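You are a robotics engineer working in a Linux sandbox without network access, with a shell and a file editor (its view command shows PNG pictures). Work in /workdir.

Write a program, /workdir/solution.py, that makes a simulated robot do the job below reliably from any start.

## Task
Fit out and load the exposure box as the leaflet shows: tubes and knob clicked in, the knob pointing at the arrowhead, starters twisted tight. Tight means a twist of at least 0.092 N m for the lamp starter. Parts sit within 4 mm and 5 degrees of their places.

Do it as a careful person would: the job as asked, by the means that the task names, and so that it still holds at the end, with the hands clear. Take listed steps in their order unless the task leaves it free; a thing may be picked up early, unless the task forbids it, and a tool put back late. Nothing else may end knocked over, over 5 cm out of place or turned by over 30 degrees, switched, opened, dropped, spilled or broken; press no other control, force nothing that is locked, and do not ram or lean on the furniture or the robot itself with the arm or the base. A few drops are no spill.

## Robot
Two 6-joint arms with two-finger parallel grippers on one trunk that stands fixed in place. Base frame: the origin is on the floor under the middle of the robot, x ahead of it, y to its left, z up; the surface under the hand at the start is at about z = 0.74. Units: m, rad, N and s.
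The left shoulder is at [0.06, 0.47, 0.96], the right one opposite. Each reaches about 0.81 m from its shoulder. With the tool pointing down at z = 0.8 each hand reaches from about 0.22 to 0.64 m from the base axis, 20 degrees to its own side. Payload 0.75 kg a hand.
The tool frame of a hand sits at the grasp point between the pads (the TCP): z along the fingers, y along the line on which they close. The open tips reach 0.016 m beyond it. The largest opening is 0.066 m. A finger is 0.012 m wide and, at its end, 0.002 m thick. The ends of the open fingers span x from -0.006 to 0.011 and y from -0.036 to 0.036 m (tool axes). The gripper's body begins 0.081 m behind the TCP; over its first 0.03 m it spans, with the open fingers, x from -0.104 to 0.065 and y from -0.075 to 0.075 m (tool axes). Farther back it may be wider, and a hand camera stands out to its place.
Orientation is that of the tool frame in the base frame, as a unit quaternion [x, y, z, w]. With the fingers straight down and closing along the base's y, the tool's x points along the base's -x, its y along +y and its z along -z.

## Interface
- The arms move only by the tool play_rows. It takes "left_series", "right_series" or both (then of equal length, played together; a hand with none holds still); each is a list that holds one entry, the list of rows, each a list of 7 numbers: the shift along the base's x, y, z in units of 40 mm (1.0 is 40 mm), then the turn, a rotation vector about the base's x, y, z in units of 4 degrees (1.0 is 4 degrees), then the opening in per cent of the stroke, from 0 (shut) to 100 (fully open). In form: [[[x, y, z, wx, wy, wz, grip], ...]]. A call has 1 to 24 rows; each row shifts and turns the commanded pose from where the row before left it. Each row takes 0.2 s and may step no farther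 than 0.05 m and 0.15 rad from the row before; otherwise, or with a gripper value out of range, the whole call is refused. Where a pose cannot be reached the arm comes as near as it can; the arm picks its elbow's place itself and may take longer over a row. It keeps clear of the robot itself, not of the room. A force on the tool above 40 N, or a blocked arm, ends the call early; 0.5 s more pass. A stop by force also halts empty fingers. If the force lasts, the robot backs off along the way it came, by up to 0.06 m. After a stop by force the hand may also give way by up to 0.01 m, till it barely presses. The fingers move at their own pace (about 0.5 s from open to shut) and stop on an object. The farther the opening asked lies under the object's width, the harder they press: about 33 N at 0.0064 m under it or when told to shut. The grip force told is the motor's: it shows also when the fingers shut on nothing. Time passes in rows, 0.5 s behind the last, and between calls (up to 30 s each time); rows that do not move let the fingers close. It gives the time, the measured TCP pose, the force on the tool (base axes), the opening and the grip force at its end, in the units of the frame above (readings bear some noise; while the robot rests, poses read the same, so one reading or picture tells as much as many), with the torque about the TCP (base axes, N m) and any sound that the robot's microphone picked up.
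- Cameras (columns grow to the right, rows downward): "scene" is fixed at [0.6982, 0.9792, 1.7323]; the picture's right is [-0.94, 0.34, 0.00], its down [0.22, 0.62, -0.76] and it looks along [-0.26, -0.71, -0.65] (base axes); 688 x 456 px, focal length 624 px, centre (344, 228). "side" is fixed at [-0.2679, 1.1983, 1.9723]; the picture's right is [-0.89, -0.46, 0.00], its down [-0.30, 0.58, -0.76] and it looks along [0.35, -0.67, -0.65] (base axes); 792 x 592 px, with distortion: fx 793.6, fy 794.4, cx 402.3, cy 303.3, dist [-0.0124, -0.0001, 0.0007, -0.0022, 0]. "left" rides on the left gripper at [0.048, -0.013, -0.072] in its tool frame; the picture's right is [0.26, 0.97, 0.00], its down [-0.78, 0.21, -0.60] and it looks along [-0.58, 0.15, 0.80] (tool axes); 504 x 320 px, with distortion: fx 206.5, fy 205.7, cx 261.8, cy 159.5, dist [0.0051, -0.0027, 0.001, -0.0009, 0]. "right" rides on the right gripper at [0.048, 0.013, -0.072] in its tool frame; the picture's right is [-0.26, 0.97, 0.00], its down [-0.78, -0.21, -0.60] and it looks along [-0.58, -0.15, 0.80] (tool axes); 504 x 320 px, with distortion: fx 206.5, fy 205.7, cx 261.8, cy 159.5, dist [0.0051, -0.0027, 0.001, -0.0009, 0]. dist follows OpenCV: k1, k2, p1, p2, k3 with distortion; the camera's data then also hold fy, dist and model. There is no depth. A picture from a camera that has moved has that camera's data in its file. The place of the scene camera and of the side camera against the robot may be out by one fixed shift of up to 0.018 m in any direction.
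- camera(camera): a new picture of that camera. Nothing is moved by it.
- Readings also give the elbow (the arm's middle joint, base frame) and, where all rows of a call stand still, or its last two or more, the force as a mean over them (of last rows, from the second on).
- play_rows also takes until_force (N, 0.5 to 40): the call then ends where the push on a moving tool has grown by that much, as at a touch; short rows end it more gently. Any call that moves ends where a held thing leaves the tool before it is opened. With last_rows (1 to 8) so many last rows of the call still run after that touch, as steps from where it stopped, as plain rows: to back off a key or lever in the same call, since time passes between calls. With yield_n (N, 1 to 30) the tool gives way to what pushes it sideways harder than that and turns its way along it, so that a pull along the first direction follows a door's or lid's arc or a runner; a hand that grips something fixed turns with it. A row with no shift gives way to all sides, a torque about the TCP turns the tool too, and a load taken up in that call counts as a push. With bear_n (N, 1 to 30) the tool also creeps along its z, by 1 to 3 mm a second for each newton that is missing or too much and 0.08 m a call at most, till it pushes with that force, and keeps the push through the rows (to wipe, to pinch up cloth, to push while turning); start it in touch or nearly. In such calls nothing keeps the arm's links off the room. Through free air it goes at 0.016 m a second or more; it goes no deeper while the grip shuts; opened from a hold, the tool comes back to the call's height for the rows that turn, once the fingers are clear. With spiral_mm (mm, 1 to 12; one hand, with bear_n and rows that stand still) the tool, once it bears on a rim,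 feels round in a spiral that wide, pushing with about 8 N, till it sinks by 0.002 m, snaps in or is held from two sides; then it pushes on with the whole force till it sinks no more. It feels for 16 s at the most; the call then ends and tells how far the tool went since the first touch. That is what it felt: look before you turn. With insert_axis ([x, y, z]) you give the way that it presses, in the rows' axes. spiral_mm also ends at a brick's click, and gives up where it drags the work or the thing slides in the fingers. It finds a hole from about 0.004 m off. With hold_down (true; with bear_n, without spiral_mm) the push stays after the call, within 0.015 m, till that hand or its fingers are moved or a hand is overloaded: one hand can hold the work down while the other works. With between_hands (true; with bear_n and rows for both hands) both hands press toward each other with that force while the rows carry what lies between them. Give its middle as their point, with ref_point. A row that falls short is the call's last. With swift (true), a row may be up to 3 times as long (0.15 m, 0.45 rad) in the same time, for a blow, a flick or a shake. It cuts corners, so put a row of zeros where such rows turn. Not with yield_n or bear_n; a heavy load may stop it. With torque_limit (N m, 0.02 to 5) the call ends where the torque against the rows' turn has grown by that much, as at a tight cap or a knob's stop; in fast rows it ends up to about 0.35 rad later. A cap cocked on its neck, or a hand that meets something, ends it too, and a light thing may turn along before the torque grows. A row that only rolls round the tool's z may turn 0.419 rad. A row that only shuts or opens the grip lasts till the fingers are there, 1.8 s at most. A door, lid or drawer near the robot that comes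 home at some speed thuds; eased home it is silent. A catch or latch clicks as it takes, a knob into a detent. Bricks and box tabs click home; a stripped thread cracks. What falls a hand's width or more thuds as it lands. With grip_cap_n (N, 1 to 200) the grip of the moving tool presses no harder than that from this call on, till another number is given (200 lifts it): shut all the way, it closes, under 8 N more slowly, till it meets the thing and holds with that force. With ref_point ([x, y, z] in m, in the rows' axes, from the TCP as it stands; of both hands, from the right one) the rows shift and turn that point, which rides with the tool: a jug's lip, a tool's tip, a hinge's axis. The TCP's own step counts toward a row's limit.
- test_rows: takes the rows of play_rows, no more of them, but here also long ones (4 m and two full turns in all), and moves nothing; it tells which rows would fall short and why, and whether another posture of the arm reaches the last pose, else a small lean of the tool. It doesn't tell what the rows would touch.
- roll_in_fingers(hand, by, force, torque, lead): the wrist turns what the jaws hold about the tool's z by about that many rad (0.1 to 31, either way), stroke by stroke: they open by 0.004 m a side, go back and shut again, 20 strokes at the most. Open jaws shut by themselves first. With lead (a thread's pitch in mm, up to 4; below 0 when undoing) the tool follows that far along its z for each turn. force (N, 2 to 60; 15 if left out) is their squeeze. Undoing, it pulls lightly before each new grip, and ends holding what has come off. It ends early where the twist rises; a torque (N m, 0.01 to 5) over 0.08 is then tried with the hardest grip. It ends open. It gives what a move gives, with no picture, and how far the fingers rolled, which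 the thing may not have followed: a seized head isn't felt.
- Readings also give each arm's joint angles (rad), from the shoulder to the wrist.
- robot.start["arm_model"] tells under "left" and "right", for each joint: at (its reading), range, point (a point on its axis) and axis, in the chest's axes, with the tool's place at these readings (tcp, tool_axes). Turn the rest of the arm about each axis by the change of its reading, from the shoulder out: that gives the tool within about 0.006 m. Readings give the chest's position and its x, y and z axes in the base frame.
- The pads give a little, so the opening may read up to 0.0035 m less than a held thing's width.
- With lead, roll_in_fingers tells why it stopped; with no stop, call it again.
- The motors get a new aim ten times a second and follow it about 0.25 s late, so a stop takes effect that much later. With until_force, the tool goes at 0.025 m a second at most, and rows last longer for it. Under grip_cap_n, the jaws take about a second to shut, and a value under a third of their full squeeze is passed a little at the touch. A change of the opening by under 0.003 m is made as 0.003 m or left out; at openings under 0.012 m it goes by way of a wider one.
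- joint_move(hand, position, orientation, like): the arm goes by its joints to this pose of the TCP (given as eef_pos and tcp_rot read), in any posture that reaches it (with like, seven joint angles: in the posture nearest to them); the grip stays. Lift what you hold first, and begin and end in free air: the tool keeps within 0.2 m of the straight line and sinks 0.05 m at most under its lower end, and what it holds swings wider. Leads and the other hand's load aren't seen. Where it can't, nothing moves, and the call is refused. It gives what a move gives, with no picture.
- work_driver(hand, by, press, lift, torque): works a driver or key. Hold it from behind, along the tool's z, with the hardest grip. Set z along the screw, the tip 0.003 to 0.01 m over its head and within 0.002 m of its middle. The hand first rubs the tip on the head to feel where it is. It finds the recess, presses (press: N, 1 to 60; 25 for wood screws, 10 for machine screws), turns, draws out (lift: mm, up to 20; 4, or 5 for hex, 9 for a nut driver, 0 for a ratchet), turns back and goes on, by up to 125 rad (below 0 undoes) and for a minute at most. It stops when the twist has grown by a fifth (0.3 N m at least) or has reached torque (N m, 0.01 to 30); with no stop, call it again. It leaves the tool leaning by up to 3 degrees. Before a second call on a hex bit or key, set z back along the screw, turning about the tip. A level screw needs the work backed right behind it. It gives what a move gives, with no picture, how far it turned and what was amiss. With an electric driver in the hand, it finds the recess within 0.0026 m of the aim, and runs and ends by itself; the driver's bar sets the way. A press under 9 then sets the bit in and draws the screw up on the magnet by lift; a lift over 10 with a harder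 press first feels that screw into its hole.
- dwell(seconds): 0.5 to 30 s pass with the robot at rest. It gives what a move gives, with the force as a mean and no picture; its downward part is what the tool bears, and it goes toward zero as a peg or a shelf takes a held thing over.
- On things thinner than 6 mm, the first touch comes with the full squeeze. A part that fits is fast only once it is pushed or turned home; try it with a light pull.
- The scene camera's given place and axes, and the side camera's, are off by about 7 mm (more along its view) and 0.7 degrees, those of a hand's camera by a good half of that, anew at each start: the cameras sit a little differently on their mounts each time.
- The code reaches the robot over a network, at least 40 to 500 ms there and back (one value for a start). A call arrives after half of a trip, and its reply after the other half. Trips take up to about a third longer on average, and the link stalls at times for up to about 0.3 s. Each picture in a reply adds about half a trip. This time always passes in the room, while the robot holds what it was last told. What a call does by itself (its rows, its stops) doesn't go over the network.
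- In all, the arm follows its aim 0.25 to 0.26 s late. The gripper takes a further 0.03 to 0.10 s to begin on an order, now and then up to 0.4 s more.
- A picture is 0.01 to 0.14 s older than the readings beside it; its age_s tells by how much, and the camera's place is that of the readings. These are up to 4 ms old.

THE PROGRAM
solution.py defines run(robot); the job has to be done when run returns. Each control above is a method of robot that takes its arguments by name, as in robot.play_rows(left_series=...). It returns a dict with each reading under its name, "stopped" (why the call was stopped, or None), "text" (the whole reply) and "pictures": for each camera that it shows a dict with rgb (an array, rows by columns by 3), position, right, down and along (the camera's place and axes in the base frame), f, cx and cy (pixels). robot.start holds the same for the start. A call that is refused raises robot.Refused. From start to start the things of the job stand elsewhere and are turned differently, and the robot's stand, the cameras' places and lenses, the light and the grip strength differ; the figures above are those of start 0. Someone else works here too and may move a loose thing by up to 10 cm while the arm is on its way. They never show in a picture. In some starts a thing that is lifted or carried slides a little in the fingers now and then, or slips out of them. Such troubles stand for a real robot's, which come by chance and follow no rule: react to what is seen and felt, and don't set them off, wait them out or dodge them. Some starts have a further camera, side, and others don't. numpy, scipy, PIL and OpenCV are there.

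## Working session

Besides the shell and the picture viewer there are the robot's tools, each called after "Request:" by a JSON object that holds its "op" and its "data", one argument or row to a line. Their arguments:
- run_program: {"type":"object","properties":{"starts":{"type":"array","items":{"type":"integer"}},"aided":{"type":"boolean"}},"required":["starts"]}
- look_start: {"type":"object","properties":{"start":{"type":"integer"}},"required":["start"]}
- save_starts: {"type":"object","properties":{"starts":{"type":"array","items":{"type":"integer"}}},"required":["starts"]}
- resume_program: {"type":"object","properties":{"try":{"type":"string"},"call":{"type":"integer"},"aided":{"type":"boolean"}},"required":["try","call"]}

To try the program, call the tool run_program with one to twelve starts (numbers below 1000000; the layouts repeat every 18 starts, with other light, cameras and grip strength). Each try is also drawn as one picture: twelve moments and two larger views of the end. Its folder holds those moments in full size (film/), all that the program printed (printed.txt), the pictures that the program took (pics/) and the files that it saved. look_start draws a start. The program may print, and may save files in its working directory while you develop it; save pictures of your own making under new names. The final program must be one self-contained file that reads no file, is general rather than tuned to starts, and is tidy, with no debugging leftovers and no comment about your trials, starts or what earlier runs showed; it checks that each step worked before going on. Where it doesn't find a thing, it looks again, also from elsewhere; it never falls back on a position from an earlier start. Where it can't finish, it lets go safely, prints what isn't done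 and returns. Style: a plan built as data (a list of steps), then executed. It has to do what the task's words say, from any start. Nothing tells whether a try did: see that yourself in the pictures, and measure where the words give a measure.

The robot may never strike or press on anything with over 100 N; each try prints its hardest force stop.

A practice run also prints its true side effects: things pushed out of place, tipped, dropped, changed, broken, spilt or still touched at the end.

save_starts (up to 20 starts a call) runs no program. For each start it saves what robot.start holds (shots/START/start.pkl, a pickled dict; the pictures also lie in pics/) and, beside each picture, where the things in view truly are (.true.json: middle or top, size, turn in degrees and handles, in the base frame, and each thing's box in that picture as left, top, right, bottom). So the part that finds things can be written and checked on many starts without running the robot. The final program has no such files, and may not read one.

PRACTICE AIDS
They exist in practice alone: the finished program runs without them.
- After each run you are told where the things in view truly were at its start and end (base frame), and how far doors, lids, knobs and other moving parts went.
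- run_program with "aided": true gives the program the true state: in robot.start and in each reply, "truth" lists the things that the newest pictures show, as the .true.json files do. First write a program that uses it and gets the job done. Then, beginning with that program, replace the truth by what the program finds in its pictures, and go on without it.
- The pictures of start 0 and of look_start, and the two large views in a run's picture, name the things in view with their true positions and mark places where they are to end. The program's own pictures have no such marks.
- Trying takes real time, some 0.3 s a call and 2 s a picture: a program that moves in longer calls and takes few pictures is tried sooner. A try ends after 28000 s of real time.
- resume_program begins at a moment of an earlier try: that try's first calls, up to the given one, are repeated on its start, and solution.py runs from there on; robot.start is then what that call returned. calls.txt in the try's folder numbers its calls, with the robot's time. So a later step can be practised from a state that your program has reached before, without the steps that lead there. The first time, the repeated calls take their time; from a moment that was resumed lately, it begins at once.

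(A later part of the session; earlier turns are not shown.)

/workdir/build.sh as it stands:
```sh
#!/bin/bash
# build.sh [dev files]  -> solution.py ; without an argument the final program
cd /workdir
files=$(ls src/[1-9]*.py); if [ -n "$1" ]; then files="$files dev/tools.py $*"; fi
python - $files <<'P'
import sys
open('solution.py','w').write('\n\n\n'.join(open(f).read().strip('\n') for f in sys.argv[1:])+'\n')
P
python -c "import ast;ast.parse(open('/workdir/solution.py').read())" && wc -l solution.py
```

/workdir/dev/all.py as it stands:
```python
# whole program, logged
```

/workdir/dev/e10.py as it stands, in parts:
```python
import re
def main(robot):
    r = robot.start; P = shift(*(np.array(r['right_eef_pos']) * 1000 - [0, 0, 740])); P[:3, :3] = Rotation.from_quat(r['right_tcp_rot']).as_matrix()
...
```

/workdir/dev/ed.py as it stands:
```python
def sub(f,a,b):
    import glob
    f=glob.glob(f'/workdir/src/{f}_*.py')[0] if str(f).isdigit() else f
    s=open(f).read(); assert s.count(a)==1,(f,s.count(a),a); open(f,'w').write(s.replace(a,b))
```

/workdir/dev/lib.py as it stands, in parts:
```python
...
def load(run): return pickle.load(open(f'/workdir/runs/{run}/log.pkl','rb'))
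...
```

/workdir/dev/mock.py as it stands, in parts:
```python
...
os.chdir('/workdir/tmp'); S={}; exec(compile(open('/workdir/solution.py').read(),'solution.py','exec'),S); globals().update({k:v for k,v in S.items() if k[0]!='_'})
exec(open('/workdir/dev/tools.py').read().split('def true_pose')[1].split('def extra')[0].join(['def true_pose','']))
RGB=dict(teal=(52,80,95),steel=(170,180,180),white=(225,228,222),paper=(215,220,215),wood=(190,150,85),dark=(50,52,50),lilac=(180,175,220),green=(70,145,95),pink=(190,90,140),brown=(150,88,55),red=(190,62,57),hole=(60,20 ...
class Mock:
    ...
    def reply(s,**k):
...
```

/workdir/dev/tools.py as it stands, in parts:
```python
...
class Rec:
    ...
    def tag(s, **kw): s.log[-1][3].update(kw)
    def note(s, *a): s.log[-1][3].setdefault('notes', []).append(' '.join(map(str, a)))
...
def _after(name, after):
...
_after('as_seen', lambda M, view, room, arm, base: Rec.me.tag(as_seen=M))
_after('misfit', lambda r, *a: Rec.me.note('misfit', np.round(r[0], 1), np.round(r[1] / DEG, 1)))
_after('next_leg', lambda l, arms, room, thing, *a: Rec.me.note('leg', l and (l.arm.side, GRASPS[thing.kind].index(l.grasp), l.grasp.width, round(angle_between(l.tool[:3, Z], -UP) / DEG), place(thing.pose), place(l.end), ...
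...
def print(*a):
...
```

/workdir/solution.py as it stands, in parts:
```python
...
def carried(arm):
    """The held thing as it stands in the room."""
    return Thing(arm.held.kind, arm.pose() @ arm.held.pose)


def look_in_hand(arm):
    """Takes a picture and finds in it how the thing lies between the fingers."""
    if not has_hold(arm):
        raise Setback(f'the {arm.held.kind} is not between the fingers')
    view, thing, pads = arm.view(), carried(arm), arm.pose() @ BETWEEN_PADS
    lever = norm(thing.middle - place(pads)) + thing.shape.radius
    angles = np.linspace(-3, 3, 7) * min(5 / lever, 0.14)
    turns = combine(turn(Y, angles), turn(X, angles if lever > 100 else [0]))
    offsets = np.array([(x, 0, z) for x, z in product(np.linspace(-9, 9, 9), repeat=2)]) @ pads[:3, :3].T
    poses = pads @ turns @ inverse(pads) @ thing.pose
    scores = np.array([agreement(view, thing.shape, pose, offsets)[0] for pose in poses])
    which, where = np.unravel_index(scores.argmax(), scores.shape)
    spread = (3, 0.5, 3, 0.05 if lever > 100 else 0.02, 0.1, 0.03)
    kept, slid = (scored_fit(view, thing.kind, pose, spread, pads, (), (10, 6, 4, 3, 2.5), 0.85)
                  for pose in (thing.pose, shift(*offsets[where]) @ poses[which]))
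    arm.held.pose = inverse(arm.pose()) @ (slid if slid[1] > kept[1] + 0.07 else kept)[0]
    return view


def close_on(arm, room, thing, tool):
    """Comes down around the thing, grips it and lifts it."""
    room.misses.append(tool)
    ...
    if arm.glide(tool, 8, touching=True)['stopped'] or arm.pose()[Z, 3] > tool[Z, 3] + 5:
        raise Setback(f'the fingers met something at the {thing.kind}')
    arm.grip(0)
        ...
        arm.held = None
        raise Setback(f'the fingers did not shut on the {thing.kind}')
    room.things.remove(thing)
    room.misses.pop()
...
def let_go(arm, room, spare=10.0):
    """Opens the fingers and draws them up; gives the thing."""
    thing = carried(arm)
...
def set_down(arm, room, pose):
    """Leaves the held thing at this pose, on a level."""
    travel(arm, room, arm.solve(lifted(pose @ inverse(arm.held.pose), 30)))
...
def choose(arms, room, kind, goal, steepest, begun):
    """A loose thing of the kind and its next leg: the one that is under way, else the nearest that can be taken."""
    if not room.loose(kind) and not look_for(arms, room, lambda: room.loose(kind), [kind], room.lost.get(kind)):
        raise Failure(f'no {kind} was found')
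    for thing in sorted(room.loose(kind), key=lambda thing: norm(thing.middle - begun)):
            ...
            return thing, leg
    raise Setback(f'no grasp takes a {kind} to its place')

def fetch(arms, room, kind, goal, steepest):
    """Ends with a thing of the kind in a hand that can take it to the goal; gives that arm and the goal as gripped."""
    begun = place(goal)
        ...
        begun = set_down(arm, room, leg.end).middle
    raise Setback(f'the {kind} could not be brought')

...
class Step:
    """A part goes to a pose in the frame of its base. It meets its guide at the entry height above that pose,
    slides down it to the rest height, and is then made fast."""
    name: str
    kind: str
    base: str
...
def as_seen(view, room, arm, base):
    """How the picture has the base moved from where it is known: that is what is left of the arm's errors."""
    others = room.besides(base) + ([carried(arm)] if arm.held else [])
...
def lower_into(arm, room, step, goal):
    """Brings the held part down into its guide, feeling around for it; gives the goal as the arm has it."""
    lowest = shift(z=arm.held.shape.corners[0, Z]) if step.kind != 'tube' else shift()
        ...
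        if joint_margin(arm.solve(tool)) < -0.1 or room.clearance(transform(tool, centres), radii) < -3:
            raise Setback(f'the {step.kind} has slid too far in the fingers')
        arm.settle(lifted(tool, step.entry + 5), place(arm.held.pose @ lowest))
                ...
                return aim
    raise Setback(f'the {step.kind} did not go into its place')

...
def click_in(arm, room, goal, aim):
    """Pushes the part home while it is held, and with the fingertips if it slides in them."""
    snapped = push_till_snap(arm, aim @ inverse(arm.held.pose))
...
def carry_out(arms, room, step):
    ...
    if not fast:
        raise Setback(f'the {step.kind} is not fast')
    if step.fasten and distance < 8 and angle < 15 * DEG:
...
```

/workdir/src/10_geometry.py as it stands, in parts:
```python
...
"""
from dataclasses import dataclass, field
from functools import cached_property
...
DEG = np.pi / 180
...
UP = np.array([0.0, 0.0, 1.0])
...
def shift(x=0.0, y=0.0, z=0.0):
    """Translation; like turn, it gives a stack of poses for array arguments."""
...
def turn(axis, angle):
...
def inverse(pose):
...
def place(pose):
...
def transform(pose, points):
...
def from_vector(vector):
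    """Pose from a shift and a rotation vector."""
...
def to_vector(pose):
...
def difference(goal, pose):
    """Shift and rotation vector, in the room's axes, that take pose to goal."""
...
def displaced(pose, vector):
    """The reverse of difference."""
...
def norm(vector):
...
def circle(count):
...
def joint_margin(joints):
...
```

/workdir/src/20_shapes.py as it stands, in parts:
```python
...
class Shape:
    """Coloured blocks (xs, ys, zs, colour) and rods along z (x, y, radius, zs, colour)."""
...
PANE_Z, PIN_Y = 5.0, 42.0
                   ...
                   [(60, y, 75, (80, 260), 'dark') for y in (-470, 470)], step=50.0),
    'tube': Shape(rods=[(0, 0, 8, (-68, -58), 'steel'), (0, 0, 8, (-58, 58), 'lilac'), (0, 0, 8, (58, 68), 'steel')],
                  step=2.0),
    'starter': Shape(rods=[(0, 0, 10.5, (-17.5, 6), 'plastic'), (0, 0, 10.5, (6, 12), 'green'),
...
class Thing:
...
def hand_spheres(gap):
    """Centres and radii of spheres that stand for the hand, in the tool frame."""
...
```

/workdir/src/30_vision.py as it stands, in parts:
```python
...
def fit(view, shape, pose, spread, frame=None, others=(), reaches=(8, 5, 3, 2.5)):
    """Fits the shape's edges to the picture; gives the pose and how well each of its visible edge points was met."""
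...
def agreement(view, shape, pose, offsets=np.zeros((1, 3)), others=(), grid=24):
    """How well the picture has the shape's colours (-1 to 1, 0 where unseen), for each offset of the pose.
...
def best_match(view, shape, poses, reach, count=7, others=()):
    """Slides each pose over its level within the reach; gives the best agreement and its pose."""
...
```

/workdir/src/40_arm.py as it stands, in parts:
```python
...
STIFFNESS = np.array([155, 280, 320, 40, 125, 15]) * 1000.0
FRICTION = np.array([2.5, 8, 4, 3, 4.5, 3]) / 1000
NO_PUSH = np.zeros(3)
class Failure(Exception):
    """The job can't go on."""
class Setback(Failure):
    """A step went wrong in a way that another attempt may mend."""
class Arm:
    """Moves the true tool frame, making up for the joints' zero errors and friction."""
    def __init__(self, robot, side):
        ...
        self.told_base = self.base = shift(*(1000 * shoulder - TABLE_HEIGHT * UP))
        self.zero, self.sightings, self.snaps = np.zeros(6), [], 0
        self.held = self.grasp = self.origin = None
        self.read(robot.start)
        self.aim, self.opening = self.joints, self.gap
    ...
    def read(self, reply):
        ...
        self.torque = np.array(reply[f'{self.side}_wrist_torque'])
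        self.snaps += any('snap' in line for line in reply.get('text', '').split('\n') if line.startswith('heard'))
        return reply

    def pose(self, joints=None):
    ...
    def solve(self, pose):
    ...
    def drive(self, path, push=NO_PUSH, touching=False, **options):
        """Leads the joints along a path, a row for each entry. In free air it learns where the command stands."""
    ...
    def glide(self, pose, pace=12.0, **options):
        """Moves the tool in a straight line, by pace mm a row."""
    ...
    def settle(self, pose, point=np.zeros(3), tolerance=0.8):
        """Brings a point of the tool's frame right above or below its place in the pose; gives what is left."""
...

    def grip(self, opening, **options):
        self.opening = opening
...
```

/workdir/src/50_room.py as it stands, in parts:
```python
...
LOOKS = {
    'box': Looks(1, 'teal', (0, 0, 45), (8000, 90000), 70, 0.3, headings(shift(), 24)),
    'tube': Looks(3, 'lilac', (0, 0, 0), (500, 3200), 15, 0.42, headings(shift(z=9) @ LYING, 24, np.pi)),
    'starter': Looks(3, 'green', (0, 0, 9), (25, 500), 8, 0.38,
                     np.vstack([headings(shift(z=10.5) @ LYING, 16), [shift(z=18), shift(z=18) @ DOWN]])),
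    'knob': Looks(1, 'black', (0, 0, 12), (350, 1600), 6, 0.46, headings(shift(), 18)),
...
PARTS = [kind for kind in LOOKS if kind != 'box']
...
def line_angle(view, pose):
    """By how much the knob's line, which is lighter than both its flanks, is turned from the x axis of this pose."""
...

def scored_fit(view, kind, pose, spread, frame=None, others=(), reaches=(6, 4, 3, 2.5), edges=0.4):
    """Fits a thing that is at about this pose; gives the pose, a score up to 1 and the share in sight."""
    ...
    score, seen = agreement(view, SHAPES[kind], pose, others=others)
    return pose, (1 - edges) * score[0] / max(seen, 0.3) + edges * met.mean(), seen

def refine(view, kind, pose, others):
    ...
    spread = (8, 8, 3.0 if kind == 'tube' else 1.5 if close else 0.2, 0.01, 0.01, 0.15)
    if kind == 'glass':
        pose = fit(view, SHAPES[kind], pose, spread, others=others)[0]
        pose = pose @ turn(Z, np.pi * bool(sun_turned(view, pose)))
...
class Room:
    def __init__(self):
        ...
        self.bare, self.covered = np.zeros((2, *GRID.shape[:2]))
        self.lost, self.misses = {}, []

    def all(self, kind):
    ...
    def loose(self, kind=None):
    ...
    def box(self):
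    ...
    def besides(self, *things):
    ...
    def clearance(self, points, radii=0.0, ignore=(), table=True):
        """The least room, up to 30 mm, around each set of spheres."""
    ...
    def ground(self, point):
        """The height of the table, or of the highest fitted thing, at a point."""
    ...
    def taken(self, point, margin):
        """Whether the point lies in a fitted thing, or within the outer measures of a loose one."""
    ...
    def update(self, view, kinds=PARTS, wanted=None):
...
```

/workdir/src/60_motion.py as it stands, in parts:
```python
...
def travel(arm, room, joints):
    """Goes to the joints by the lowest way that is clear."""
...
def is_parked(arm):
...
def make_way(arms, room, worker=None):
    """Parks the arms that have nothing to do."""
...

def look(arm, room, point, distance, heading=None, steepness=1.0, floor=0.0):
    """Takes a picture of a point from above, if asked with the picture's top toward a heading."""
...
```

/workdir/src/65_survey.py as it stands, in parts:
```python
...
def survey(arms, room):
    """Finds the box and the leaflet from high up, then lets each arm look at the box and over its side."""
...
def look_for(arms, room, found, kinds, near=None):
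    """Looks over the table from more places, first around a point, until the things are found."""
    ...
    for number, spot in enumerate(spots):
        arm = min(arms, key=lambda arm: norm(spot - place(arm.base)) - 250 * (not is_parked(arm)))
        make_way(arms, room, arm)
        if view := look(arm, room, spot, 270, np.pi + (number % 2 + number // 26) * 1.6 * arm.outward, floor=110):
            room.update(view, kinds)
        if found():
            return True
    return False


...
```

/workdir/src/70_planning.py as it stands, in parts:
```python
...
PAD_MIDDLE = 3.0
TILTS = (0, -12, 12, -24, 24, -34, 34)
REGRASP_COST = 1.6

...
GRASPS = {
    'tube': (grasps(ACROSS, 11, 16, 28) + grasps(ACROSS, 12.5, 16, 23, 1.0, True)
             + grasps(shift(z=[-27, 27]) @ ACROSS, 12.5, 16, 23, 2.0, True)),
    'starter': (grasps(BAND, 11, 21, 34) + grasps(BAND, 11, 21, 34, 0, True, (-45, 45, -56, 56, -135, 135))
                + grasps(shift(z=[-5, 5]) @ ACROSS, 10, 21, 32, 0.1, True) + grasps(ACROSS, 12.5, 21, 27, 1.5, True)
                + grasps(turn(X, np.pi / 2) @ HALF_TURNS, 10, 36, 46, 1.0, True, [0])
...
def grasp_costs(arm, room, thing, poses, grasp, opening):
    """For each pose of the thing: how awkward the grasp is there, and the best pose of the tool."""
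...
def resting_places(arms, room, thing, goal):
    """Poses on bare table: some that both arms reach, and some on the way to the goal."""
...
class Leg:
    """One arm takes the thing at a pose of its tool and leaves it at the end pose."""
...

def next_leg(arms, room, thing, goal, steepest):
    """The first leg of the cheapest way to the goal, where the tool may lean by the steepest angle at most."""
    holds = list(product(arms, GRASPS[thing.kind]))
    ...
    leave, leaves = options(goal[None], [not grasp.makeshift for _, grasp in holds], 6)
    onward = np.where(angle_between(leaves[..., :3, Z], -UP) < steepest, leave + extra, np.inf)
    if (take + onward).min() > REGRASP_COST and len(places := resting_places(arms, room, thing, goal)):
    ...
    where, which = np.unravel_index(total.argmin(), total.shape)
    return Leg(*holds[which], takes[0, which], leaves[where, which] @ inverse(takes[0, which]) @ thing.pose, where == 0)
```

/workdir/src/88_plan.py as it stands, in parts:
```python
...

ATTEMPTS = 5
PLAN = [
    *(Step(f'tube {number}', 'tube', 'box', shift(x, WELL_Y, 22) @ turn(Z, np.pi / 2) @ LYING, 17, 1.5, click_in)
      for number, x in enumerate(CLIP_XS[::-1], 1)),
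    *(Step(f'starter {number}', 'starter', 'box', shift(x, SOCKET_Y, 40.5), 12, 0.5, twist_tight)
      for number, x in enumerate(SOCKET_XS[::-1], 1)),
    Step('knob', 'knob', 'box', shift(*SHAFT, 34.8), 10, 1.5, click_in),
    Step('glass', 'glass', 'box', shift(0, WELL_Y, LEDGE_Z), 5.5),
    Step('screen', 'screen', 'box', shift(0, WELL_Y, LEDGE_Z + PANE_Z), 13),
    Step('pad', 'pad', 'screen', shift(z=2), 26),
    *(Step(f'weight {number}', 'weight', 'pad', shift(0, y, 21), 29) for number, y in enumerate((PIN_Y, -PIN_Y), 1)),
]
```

```bash
cd /workdir && cp -r src tmp/src_before_ctx && cat > src/80_handling.py <<'EOF'
# ---------------------------------------------------------------------------------------------------------------
# Taking, carrying and leaving things
# ---------------------------------------------------------------------------------------------------------------

HOVER = 50.0
BETWEEN_PADS = shift(PAD_MIDDLE, 0, 9)


def lifted(pose, height):
    return shift(z=height) @ pose


def has_hold(arm):
    return abs(arm.gap - arm.grasp.width + 1.5) < 4


def carried(arm):
    """The held thing as it stands in the room."""
    return Thing(arm.held.kind, arm.pose() @ arm.held.pose)


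def fit_between_pads(view, thing, pads):
    """The pose of a held thing, which may have slid or swung between the pads."""
    shape = thing.shape
    lever = norm(thing.middle - place(pads)) + shape.radius
    poses = pads @ turn(Y, np.linspace(-3, 3, 7) * min(5 / lever, 0.12)) @ inverse(pads) @ thing.pose
    offsets = np.array([(x, 0, z) for x, z in product(np.linspace(-9, 9, 9), repeat=2)]) @ pads[:3, :3].T
    scores = np.array([agreement(view, shape, pose, offsets)[0] for pose in poses])
    starts = [thing.pose] + [shift(*offsets[scores[k].argmax()]) @ poses[k] for k in (-scores.max(1)).argsort()[:4]]
    spread = (2.5, 0.4, 1.5, 0.008, 2.5 / lever, 0.012)
    if thing.kind == 'glass':  # Its bright frame mirrors the room, so its edges count for less.
        spread = (2.0, 0.2, 0.3, 0.004, 0.004, 0.005)
    fits = [fit(view, shape, pose, spread, pads, (), (10, 6, 4, 3, 2.5)) for pose in starts]
    merits = np.array([(met - 0.15).sum() * max(0.1, 0.5 + agreement(view, shape, pose)[0][0]) for pose, met in fits])
    pose = fits[merits.argmax() if merits.max() > 1.3 * merits[0] + 3 else 0][0]
    return pose @ turn(Z, line_angle(view, pose)) if thing.kind == 'knob' else pose


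def look_in_hand(arm):
    """Takes a picture and finds in it how the thing lies between the fingers."""
    if not has_hold(arm):
        raise Setback(f'the {arm.held.kind} is not between the fingers')
    view = arm.view()
    arm.held.pose = inverse(arm.pose()) @ fit_between_pads(view, carried(arm), arm.pose() @ BETWEEN_PADS)
    return view


def resists_pull(arm):
    """Tries with a light pull whether what the fingers grip is fast, and gives way again if it is."""
    start = arm.pose()
    arm.glide(lifted(start, 9), 5, touching=True)
    fast = arm.pose()[Z, 3] < start[Z, 3] + 3.5
    if fast:
        arm.glide(start, touching=True)
    return fast


def let_go(arm, room, spare):
    """Opens the fingers and draws them up; gives the thing."""
    thing = carried(arm)
    arm.grip(arm.grasp.width + spare)
    arm.held = None
    room.things.append(thing)
    arm.glide(lifted(arm.pose(), HOVER))
    return thing


def lift_out(arm, room):
    """Lifts the held thing, unless it is fast in the box."""
    if arm.held.kind in ('tube', 'starter', 'knob') and room.ground(carried(arm).middle) and resists_pull(arm):
        raise Setback(f'the {let_go(arm, room, 7).kind} is stuck')
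    arm.glide(lifted(arm.pose(), 25))


def close_on(arm, room, thing, tool):
    """Comes down around the thing, grips it and lifts it."""
    room.misses.append(tool)
    arm.glide(lifted(tool, 24))
    arm.settle(lifted(tool, 24), tolerance=1.3)
    if arm.glide(tool, 8, touching=True)['stopped'] or arm.pose()[Z, 3] > tool[Z, 3] + 5:
        raise Setback(f'the fingers met something at the {thing.kind}')
    arm.grip(0)
    if not has_hold(arm):
        raise Setback(f'the fingers did not shut on the {thing.kind}')
    miss = to_vector(inverse(arm.pose()) @ tool) * (1, 0, 1, 0, 1, 0)
    arm.held, arm.clicked = Thing(thing.kind, from_vector(miss) @ inverse(arm.grasp.pose)), False
    room.things.remove(thing)
    room.misses.pop()
    if not room.ground(thing.middle):
        room.homes[thing.kind] = thing.pose
    lift_out(arm, room)


def set_down(arm, room, pose):
    """Leaves the held thing at this pose, on a level."""
    travel(arm, room, arm.solve(lifted(pose @ inverse(arm.held.pose), 30)))
    look_in_hand(arm)
    tool = pose @ inverse(arm.held.pose)
    arm.glide(lifted(tool, 8))
    arm.glide(lifted(tool, -2), 4, touching=True)
    arm.relax()
    thing = let_go(arm, room, arm.grasp.opening - arm.grasp.width)
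    thing.pose = shift(*(place(thing.pose) - place(pose))[:2]) @ pose
    room.lost[thing.kind] = thing.middle
    return thing


def put_aside(arms, arm, room):
    """Sets the held thing down on the table, if it can be where the last of its kind was taken."""
    thing = carried(arm)
    places = np.array([room.homes.get(thing.kind, shift(x=-1000)), *resting_places(arms, room, thing, thing.pose)])
    costs, tools = grasp_costs(arm, room, thing, places, arm.grasp, arm.grasp.opening)
    costs[1:] += 1
    if not np.isfinite(costs.min()):
        raise Setback(f'there is no place to leave the {thing.kind}')
    set_down(arm, room, tools[costs.argmin()] @ inverse(arm.grasp.pose))


def choose(arms, room, kind, goal, steepest, begun):
    """A loose thing of the kind and its next leg: the one that is under way, else the nearest that can be taken."""
    if not room.loose(kind) and not look_for(arms, room, lambda: room.loose(kind), [kind], room.lost.get(kind)):
        raise Failure(f'no {kind} was found')
    for thing in sorted(room.loose(kind), key=lambda thing: norm(thing.middle - begun)):
        room.lost[kind] = thing.middle
        if leg := next_leg(arms, room, thing, goal, steepest):
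            return thing, leg
    raise Setback(f'no grasp takes a {kind} to its place')


def fetch(arms, room, kind, goal, steepest):
    """Ends with a thing of the kind in a hand that can take it to the goal; gives that arm and the goal as gripped."""
    begun = place(goal)
    for _ in range(10):
        thing, leg = choose(arms, room, kind, goal, steepest, begun)
        arm, planned, begun = leg.arm, thing.pose, thing.middle
        make_way(arms, room, arm)
        arm.grasp, arm.opening = leg.grasp, leg.grasp.opening
        travel(arm, room, arm.solve(lifted(leg.tool, HOVER)))
        room.update(arm.view(), [kind], thing)
        tool = thing.pose @ inverse(planned) @ leg.tool
        change = difference(tool, leg.tool)
        if thing not in room.things or norm(change[:3]) > 8 or norm(change[3:]) > 0.15:
            continue
        close_on(arm, room, thing, tool)
        if leg.last:
            return arm, leg.end
        begun = set_down(arm, room, leg.end).middle
    raise Setback(f'the {kind} could not be brought')
EOF
rm tmp/over.py
python - <<'EOF'
exec(open('dev/ed.py').read())
sub(70,"""    return Leg(*holds[which], takes[0, which], leaves[where, which] @ inverse(takes[0, which]) @ thing.pose, where == 0)""",
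"""    arm, grasp = holds[which]
    return Leg(arm, grasp, takes[0, which], leaves[where, which] @ inverse(grasp.pose), where == 0)""")
sub(40,"FRICTION = np.array([2.5, 8, 4, 3, 4.5, 3]) / 1000","FRICTION = np.array([2, 8.5, 2.5, 1.5, 3.5, 3.3]) / 1000")
sub(40,"""        self.zero, self.sightings, self.snaps = np.zeros(6), [], 0
        self.held = self.grasp = self.origin = None
""","""        self.zero, self.sightings = np.zeros(6), []
        self.held, self.grasp, self.clicked = None, None, False
""")
sub(40,"""        self.snaps += any('snap' in line for line in reply.get('text', '').split('\\n') if line.startswith('heard'))
""","""        for sound in re.findall('snap|pop', ' '.join(re.findall('^heard.*', reply.get('text', ''), re.MULTILINE))):
            self.clicked = sound == 'snap'
""")
sub(40,"""    def grip(self, opening""","""    def relax(self):
        \"\"\"Stops pushing.\"\"\"
        self.glide(self.pose(), touching=True)

    def grip(self, opening""")
sub(10,"from dataclasses import dataclass, field","import re\nfrom dataclasses import dataclass")
sub(50,"self.lost, self.misses = {}, []","self.lost, self.homes, self.misses = {}, {}, []")
sub(50,"""    if kind == 'glass':
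        pose = fit(""","""    if kind == 'tube' and pose[Z, 3] < 15:
        pose = shift(z=10 - pose[Z, 3]) @ pose
    if kind == 'glass':
        pose = fit(""")
sub(50,"reaches=(6, 4, 3, 2.5), edges=0.4):","reaches=(6, 4, 3, 2.5)):")
sub(50,"(1 - edges) * score[0] / max(seen, 0.3) + edges * met.mean()","0.6 * score[0] / max(seen, 0.3) + 0.4 * met.mean()")
sub(20,"""    'tube': Shape(rods=[(0, 0, 8, (-68, -58), 'steel'), (0, 0, 8, (-58, 58), 'lilac'), (0, 0, 8, (58, 68), 'steel')],
                  step=2.0),""","""    'tube': Shape(rods=[(0, 0, 7.9, (-68, -58), 'steel'), (0, 0, 7.9, (-58, 58), 'lilac'),
                        (0, 0, 7.9, (58, 68), 'steel')], step=2.0),""")
EOF
grep -n "field(" src/*.py; grep -h "heard" runs/01[89]*/printed.txt | head -3; python - <<'EOF'
import pickle,glob,collections
c=collections.Counter()
for f in glob.glob('/workdir/runs/01[2-9]*/log.pkl'):
    try: log=pickle.load(open(f,'rb'))
    except Exception as e: continue
    for e in log:
        for l in e[2].get('text','').split('\n'):
            if l.startswith('heard'): c[l[:100]]+=1
print(c.most_common(30))
print([k for k in log[5][2].keys()])
EOF
```

```text
[('heard: snap', 45), ('heard: pop', 4)]
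['stopped', 'text', 'taken', 'truth', 'pictures']
```

```bash
cd /workdir && cat > src/85_fitting.py <<'EOF'
# ---------------------------------------------------------------------------------------------------------------
# Putting the parts in their places
# ---------------------------------------------------------------------------------------------------------------

TIGHT_READING = 0.16
# Offsets from the aim at which a part is tried, one after the other, till it slips into its guide.
FEELING = [(radius * np.cos(2.4 * k), radius * np.sin(2.4 * k)) for k, radius in enumerate(np.linspace(0, 2.2, 18))]


@dataclass
class Step:
    """A part goes to a pose in the frame of its base.

    It meets its guide at the entry height above that pose and slides down to the rest height; finish does the rest.
    """
    name: str
    kind: str
    base: str
    pose: np.ndarray
    entry: float
    rest: float
    finish: object


def base_of(room, step):
    return next(thing for thing in room.all(step.base) if thing.fitted)


def as_seen(view, room, arm, base):
    """How the picture has the base moved from where it is known: that is what is left of the arm's errors."""
    others = room.besides(base) + ([carried(arm)] if arm.held else [])
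    spread = (2, 2, 1.5, 0.005, 0.005, 0.008 if base is room.box else 0.02)
    return fit(view, base.shape, base.pose, spread, view.pose, others, (7, 4, 3, 2.5))[0] @ inverse(base.pose)


def above(arm, goal):
    return carried(arm).pose[Z, 3] - goal[Z, 3]


def lower_into(arm, room, step, goal):
    """Brings the held part down into its guide, feeling around for it; gives the goal as the arm has it."""
    lowest = shift(z=arm.held.shape.corners[0, Z]) if step.kind != 'tube' else shift()
    travel(arm, room, arm.solve(lifted(goal @ inverse(arm.held.pose), step.entry + 22)))
    for x, y in FEELING:
        arm.glide(lifted(goal @ inverse(arm.held.pose), step.entry + 6))
        aim = as_seen(look_in_hand(arm), room, arm, base_of(room, step)) @ goal
        tool = shift(x, y) @ aim @ inverse(arm.held.pose)
        centres, radii = hand_spheres(arm.gap)
        if joint_margin(arm.solve(tool)) < -0.1 or room.clearance(transform(tool, centres), radii) < -3:
            raise Setback(f'the {step.kind} has slid too far in the fingers')
        arm.settle(lifted(tool, step.entry + 5), place(arm.held.pose @ lowest))
        arm.glide(lifted(tool, max(step.entry - 5, step.rest)), 4, touching=True)
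        if above(arm, aim) > step.entry - 2.5:
            arm.glide(arm.pose(), push=-9 * UP)
        if above(arm, aim) < max(step.entry - 2.5, step.rest + 1):
            arm.glide(lifted(tool, step.rest - 1.5), 5, touching=True)
            if above(arm, aim) < step.rest + 3:
                return aim
    raise Setback(f'the {step.kind} did not go into its place')


def lay_in(arm, room, goal, aim):
    """Trims the place of a part that just lies in its seat, and lets go."""
    arm.relax()
    arm.settle(lifted(aim, above(arm, aim)) @ inverse(arm.held.pose), place(arm.held.pose), 0.7)
    return let_go(arm, room, 8), True


def push_till_click(arm, tool):
    for force in 14, 21, 26, 30:
        halfway = shift(*(place(arm.pose()) - place(tool))[:2] / 2) @ tool
        if arm.clicked or arm.glide(halfway, 3, push=-force * UP)['stopped']:
            break
    arm.relax()


def click_in(arm, room, goal, aim):
    """Pushes the part home while it is held, and with the fingertips if it slides in them."""
    push_till_click(arm, aim @ inverse(arm.held.pose))
    thing = let_go(arm, room, 7)
    if not arm.clicked:
        tips = np.array([PAD_MIDDLE, 0, 16])
        top = place(aim) * (1, 1, 0) + UP * transform(aim, thing.shape.points)[:, Z].max()
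        tool = shift(*top - place(arm.pose() @ shift(*tips))) @ arm.pose()
        arm.grip(7 if thing.kind == 'tube' else 12)
        arm.settle(lifted(tool, 10), tips)
        arm.glide(lifted(tool, 2), 4, touching=True)
        push_till_click(arm, tool)
        arm.glide(lifted(arm.pose(), HOVER))
    return thing, arm.clicked


def twisting_stroke(arm, room, thing):
    """The longest run of tool poses, 4 degrees apart, that turn a starter clockwise with a fairly upright tool."""
    tools = thing.pose @ turn(Z, -circle(90)) @ np.array([[grasp.pose] for grasp in GRASPS['starter'][:len(TILTS)]])
    joints = arm.solve(tools)
    centres, radii = hand_spheres(30)
    usable = (joint_margin(joints) > 0.02) & (room.clearance(transform(tools, centres), radii, [thing]) > 1)
    usable &= np.abs(joints - np.roll(joints, -1, 1)).max(-1) < 0.3
    runs = np.cumprod([np.roll(usable, -k, 1) for k in range(36)], 0).sum(0)
    merit = runs - 0.45 * np.abs(TILTS)[:, None] - 0.5 * norm(joints - arm.joints) - 100 * (runs < 4)
    tilt, first = np.unravel_index(merit.argmax(), merit.shape)
    return np.roll(tools[tilt], -first, 0)[:runs[tilt, first] + 1]


def twist_tight(arm, room, goal, aim):
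    """Turns the starter, stroke by stroke, well beyond its quarter turn, till the fingers slip on it at its stop.

    The stop shows in the twist at the wrist or, failing that, in that the starter resists a pull.
    """
    arm.relax()
    thing = let_go(arm, room, 12)
    thing.pose, degrees, signs = goal, 0, 0
    stroke = twisting_stroke(arm, room, thing)
    while degrees < 260 and signs < 2 and len(stroke) > 3:
        travel(arm, room, arm.solve(lifted(stroke[0], 30)))
        tools = as_seen(arm.view(), room, arm, room.box) @ stroke
        arm.settle(lifted(tools[0], 22), place(BETWEEN_PADS), 1.0)
        arm.glide(tools[0], 8, touching=True)
        arm.grip(0)
        if not has_hold(arm):
            raise Setback('the starter is not in its socket')
        tools = tools[1:]
        while len(tools) and signs < 2:
            part, tools = np.split(tools, [max(3, (120 - degrees) // 4)])
            arm.drive(arm.solve(part[::-2][::-1]), push=-5 * UP)
            degrees += 4 * len(part)
            twist = abs(arm.torque @ arm.pose()[:3, Z])
            signs += degrees >= 120 and (twist > TIGHT_READING or degrees > 200 and resists_pull(arm))
        arm.grip(33)
        arm.glide(lifted(arm.pose(), 30))
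    arm.glide(lifted(arm.pose(), 20))
    return thing, signs >= 2


def misfit(arm, room, step, thing, goal):
    """Looks at a part that was let go; gives the shift and turn by which it is off its place."""
    view = (step.finish is lay_in and look(arm, room, thing.middle, 210)) or arm.view()
    moved, others = as_seen(view, room, arm, base_of(room, step)), room.besides(thing)
    results = [scored_fit(view, thing.kind, pose, (3, 3, 2, 0.02, 0.02, 0.08), None, others, (9, 6, 4, 3, 2.5))
               for pose in (moved @ goal, thing.pose)]
    pose, score, _ = max(results, key=lambda result: result[1])
    if score < 0.5 * LOOKS[thing.kind].enough:
        raise Setback(f'the {thing.kind} does not show in its place')
    thing.pose = inverse(moved) @ pose
    return difference(thing.pose, goal)


def carry_out(arms, room, step, leeway):
    """Fetches a part, puts it in and checks it. The leeway, from 0 to 1, eases the check toward the task's limits."""
    arm, goal = fetch(arms, room, step.kind, base_of(room, step).pose @ step.pose)
    thing, done = step.finish(arm, room, goal, lower_into(arm, room, step, goal))
    room.lost[step.kind] = thing.middle
    error = misfit(arm, room, step, thing, goal)
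    if not done:
        raise Setback(f'the {step.kind} is not fast')
    if step.finish is lay_in:
        limits = np.array([2.2 + 1.5 * leeway, 4, 3.5 * DEG, (2.5 + 2 * leeway) * DEG])
    else:
        limits = np.array([6, 6, 15 * DEG, 4.5 * DEG if step.kind == 'knob' else np.inf])
    if (np.abs([norm(error[:2]), error[2], norm(error[3:5]), error[5]]) > limits).any():
        raise Setback(f'the {step.kind} is {norm(error[:3]):.1f} mm and {norm(error[3:]) / DEG:.1f} degrees off')
    thing.pose, thing.fitted = thing.pose if step.finish is lay_in else goal, True


def clear_hands(arms, room):
    """Leaves the hands empty and clear; what is still held goes back to the table."""
    for arm in arms:
        if arm.held and has_hold(arm):
            lift_out(arm, room)
            put_aside(arms, arm, room)
        elif not is_parked(arm):
            if arm.held:
                room.lost[arm.held.kind], arm.held = carried(arm).middle, None
            arm.grip(max(arm.gap + 10, 30))
            arm.glide(lifted(arm.pose(), 40))
EOF
cat > src/90_main.py <<'EOF'
def persist(arms, room, step):
    """Carries out a step, starting over after each setback."""
    for attempt in range(ATTEMPTS):
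        try:
            if attempt:
                clear_hands(arms, room)
                take_stock(arms, room, step.kind)
            return carry_out(arms, room, step, min(attempt / 4, 1))
        except Setback as setback:
            print(f'{step.name}, attempt {attempt + 1}: {setback}')
    raise Failure(f'gave up on {step.name}')


def run(robot):
    arms, room, waiting = [Arm(robot, 'left'), Arm(robot, 'right')], Room(), list(PLAN)
    try:
        survey(arms, room)
        while waiting:
            persist(arms, room, waiting[0])
            print(f'{waiting.pop(0).name}: done')
    except (Failure, robot.Refused) as trouble:
        print(f'Stopped: {trouble}. Not done: {", ".join(step.name for step in waiting)}.')
    try:
        clear_hands(arms, room)
        make_way(arms, room)
    except (Failure, robot.Refused) as trouble:
        print(f'The arms are not parked: {trouble}.')
EOF
python - <<'EOF'
exec(open('dev/ed.py').read())
sub(88,"ATTEMPTS = 5","ATTEMPTS = 7")
sub(88,"LEDGE_Z), 5.5)","LEDGE_Z), 5.5, 0, lay_in)")
sub(88,"PANE_Z), 13)","PANE_Z), 13, 0, lay_in)")
sub(88,"shift(z=2), 26)","shift(z=2), 26, 0, lay_in)")
sub(88,"""    *(Step(f'weight {number}', 'weight', 'pad', shift(0, y, 21), 29) for number, y in enumerate((PIN_Y, -PIN_Y), 1)),""",
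"""    *(Step(f'weight {number}', 'weight', 'pad', shift(0, y, 21), 29, 0, lay_in)
      for number, y in enumerate((PIN_Y, -PIN_Y), 1)),""")
sub(80,"def choose(arms, room, kind, goal, steepest, begun)","def choose(arms, room, kind, goal, begun)")
sub(80,"next_leg(arms, room, thing, goal, steepest)","next_leg(arms, room, thing, goal)")
sub(80,"def fetch(arms, room, kind, goal, steepest)","def fetch(arms, room, kind, goal)")
sub(80,"choose(arms, room, kind, goal, steepest, begun)","choose(arms, room, kind, goal, begun)")
sub(70,"""def next_leg(arms, room, thing, goal, steepest):
    \"\"\"The first leg of the cheapest way to the goal, where the tool may lean by the steepest angle at most.\"\"\"""",
"""def next_leg(arms, room, thing, goal):
    \"\"\"The first leg of the cheapest way to the goal.\"\"\"""")
sub(70,"-UP) < steepest,","-UP) < STEEPEST,")
sub(70,"REGRASP_COST = 1.6","STEEPEST = 36 * DEG\nREGRASP_COST = 1.6")
sub(65,"""        arm = min(arms, key=lambda arm: norm(spot - place(arm.base)) - 250 * (not is_parked(arm)))
        make_way(arms, room, arm)
        if view := look(arm, room, spot, 270, np.pi + (number % 2 + number // 26) * 1.6 * arm.outward, floor=110):
            room.update(view, kinds)
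        if found():
            return True
    return False
""","""        arm = handiest(arms, room, spot)
        if view := look(arm, room, spot, 270, np.pi + (number % 2 + number // 26) * 1.6 * arm.outward, floor=110):
            room.update(view, kinds)
        if found():
            return True
    return False


def follow_box(room, view):
    \"\"\"Finds whether the box has been shifted, and lets the parts that are fitted in it go along.\"\"\"
    box, fits = room.box, []
    parts = [thing for thing in room.things if thing.fitted and thing.kind in PARTS]
    for reach in 0, 25, 110:
        poses = [displaced(box.pose, [0, 0, 0, 0, 0, angle]) for angle in np.linspace(-reach, reach, 13) / 200]
        pose = best_match(view, box.shape, poses, reach, 25)[1] if reach else box.pose
        others = [Thing(part.kind, pose @ inverse(box.pose) @ part.pose) for part in parts]
        fits.append(fit(view, box.shape, pose, (10, 10, 1, 0.003, 0.003, 0.08), None, others, (14, 10, 6, 4, 3, 2.5)))
    pose, met = max(fits, key=lambda result: result[1].sum())
    change = difference(pose, box.pose) * (1, 1, 0, 0, 0, 1)
    if met.mean() > 0.2 and norm(change * (1, 1, 0, 0, 0, 150)) > 1.5:
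        motion = displaced(box.pose, change) @ inverse(box.pose)
        for thing in box, *parts:
            thing.pose = motion @ thing.pose


def take_stock(arms, room, kind):
    \"\"\"Looks again at the box, and at the place where a part of this kind was last.\"\"\"
    if view := look(handiest(arms, room, room.box.middle), room, room.box.middle, 300, floor=110):
        follow_box(room, view)
        room.update(view, [kind])
    if (spot := room.lost.get(kind)) is not None:
        if view := look(handiest(arms, room, spot), room, spot, 230, floor=110):
            room.update(view, [kind])
""")
sub(60,"""def look(arm, room""","""def handiest(arms, room, point):
    \"\"\"The arm that is best placed to look at a point; the other is parked.\"\"\"
    arm = min(arms, key=lambda arm: norm(point - place(arm.base)) - 250 * (not is_parked(arm)))
    make_way(arms, room, arm)
    return arm


def look(arm, room""")
sub('dev/tools.py',"""Rec.me.note('misfit', np.round(r[0], 1), np.round(r[1] / DEG, 1)))""","""(Rec.me.note('misfit', *np.round(r[:3], 1), '|', *np.round(r[3:] / DEG, 1)), Rec.me.tag(misfit=r, goal=a[4], thing=(a[3].kind, a[3].pose))))
_after('follow_box', lambda r, room, view: (Rec.me.note('box', *np.round(place(room.box.pose)[:2], 1)), Rec.me.tag(box=room.box.pose)))""")
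EOF
./build.sh dev/all.py && cat dev/mock.py | head -70
```

```text
1816 solution.py
"""smoke test: python dev/mock.py START  (kinematic robot, crude pictures)"""
import sys, pickle, numpy as np, cv2, os
os.chdir('/workdir/tmp'); S={}; exec(compile(open('/workdir/solution.py').read(),'solution.py','exec'),S); globals().update({k:v for k,v in S.items() if k[0]!='_'})
exec(open('/workdir/dev/tools.py').read().split('def true_pose')[1].split('def extra')[0].join(['def true_pose','']))
RGB=dict(teal=(52,80,95),steel=(170,180,180),white=(225,228,222),paper=(215,220,215),wood=(190,150,85),dark=(50,52,50),lilac=(180,175,220),green=(70,145,95),pink=(190,90,140),brown=(150,88,55),red=(190,62,57),hole=(60,20,20),ply=(190,155,100),plastic=(225,228,222),black=(50,52,50))
class Mock:
    class Refused(Exception): pass
    def __init__(s,k):
        s.start=pickle.load(open(f'/workdir/shots/{k}/start.pkl','rb')); import json,glob
        T={}
        for f in glob.glob(f'/workdir/shots/{k}/pics/*.true.json'):
            for t in json.load(open(f))['things']: T[t['name'],tuple(np.round(t['centre'],2))]=t
        s.start['truth']=list(T.values()); s.things=[Thing(*true_pose(t)) for t in T.values() if true_pose(t)[0] in SHAPES]; s.t=0
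        s.A={c:Arm(s,c) for c in('left','right')}; s.cmd={c:forward(a.joints) for c,a in s.A.items()}; s.held={}
        pass
    def reply(s,**k):
        r=dict(stopped=None,text='',time_s=s.t,**k)
        for c,a in s.A.items(): r.update({c+'_joint angles':np.insert(np.round(a.joints/.001534)*.001534*a.mirror,2,0),c+'_finger_gap':a.gap/1000,c+'_contact_force':[0,0,0],c+'_wrist_torque':[0,0,0],c+'_finger_force':0})
        return r
    def play_rows(s,**kw):
        fr=sys._getframe(); names=[]
        while fr: names.append(fr.f_code.co_name); fr=fr.f_back
        for c,a in s.A.items():
            for row in kw.get(c+'_series',[[]])[0]:
                v=np.array(row[:6])*np.repeat([40,4*DEG],3); assert norm(v[:3])<=50 and norm(v[3:])<=.15 and 0<=row[6]<=100 and len(kw[c+'_series'][0])<=24
                s.cmd[c]=displaced(s.cmd[c],v); q=backward(s.cmd[c]); a.joints=a.joints if 'push_till_snap' in names else np.clip(a.joints,q-.95*a.leads(a.joints,np.ones(6),np.zeros(3)),q-.95*a.leads(a.joints,-np.ones(6),np.zeros(3))); s.t+=.2; g=row[6]*.66
                if c in s.held:
                    t,M=s.held[c]; t.pose=a.pose()@M
                    if g<=a.gap: continue
                    del s.held[c]
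                if g<a.gap:
                    for t in s.things:
                        ys=np.linspace(-a.gap/2,a.gap/2,67); d=t.shape.distance(transform(inverse(t.pose)@a.pose(),np.c_[0*ys+3,ys,0*ys+11]))
                        if t.kind not in('box','rest') and (d<0).any() and np.ptp(ys[d<0])>g:
                            g=np.ptp(ys[d<0]); s.held[c]=t,shift(y=-ys[d<0].mean())@inverse(a.pose())@t.pose
                a.gap=g
        s.t+=.7; r=s.reply()
        if 'push_till_snap' in names: r['text']='heard: snap'
        if 'twist_tight' in names: r['left_wrist_torque']=r['right_wrist_torque']=[0,0,.25]
        return r
    def camera(s,camera):
        a=s.A[camera]; p=dict(s.start['pictures'][camera],dist=[0]*5); v=View(p,a.pose()@a.mount); s.t+=.5
        px=np.stack(np.meshgrid(np.arange(504.),np.arange(320.)),-1).reshape(-1,2); R=v.rays(px); P=v.on_level(px,0)
        im=np.where(((P[:,0]>190)&(P[:,0]<850)&(abs(P[:,1])<700))[:,None],(140.,117,94),(110.,130,125)); D=np.full(len(px),1e5)
        for t in s.things:
            M=inverse(t.pose)@v.pose; k=np.flatnonzero(norm(np.cross(unit(R),transform(inverse(M),[t.shape.middle])[0]))<t.shape.radius)
            if not len(k): continue
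            d,c,f=t.shape.cast(place(M),R[k]@M[:3,:3].T); h=d<D[k]; D[k[h]]=d[h]
            for n in set(c[h]): m=h&(c==n); im[k[m]]=np.outer(np.array([.7,.82,1,.88])[f[m]],RGB[n])
        im=im.reshape(320,504,3).astype(np.uint8)
        for side in(-1,1):
            for part in(np.vstack([FINGER_TIP,FINGER_WAIST]),KNUCKLE): cv2.fillConvexPoly(im,cv2.convexHull((16*v.pixels(transform(inverse(a.mount),on_finger(part,a.gap,side)))).astype(np.int32)),(35,35,35),cv2.LINE_AA,4)
        return dict(pictures={camera:dict(p,rgb=im)},text='',stopped=None,truth=s.start['truth'])
    def __getattr__(s,n): return lambda **k: s.reply()
S['run'](Mock(int(sys.argv[1])))
```

```bash
cd /workdir && python - <<'EOF'
exec(open('dev/ed.py').read())
sub(85,"(120 - degrees)","(124 - degrees)")
sub(85,"degrees >= 120","degrees >= 124")
s=open('dev/mock.py').read().replace('push_till_snap','push_till_click').replace("black=(50,52,50))","black=(50,52,50),metal=(190,195,190),mirror=(120,110,95),pane=(112,108,92))"); open('dev/mock.py','w').write(s)
EOF
./build.sh dev/all.py && time timeout 570 python dev/mock.py 0 2>&1 | tail -20
```

```text
1816 solution.py
time 647.9000000000076 cpu 119 calls 370
real	1m38.022s
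user	1m50.144s
sys	0m8.753s
```

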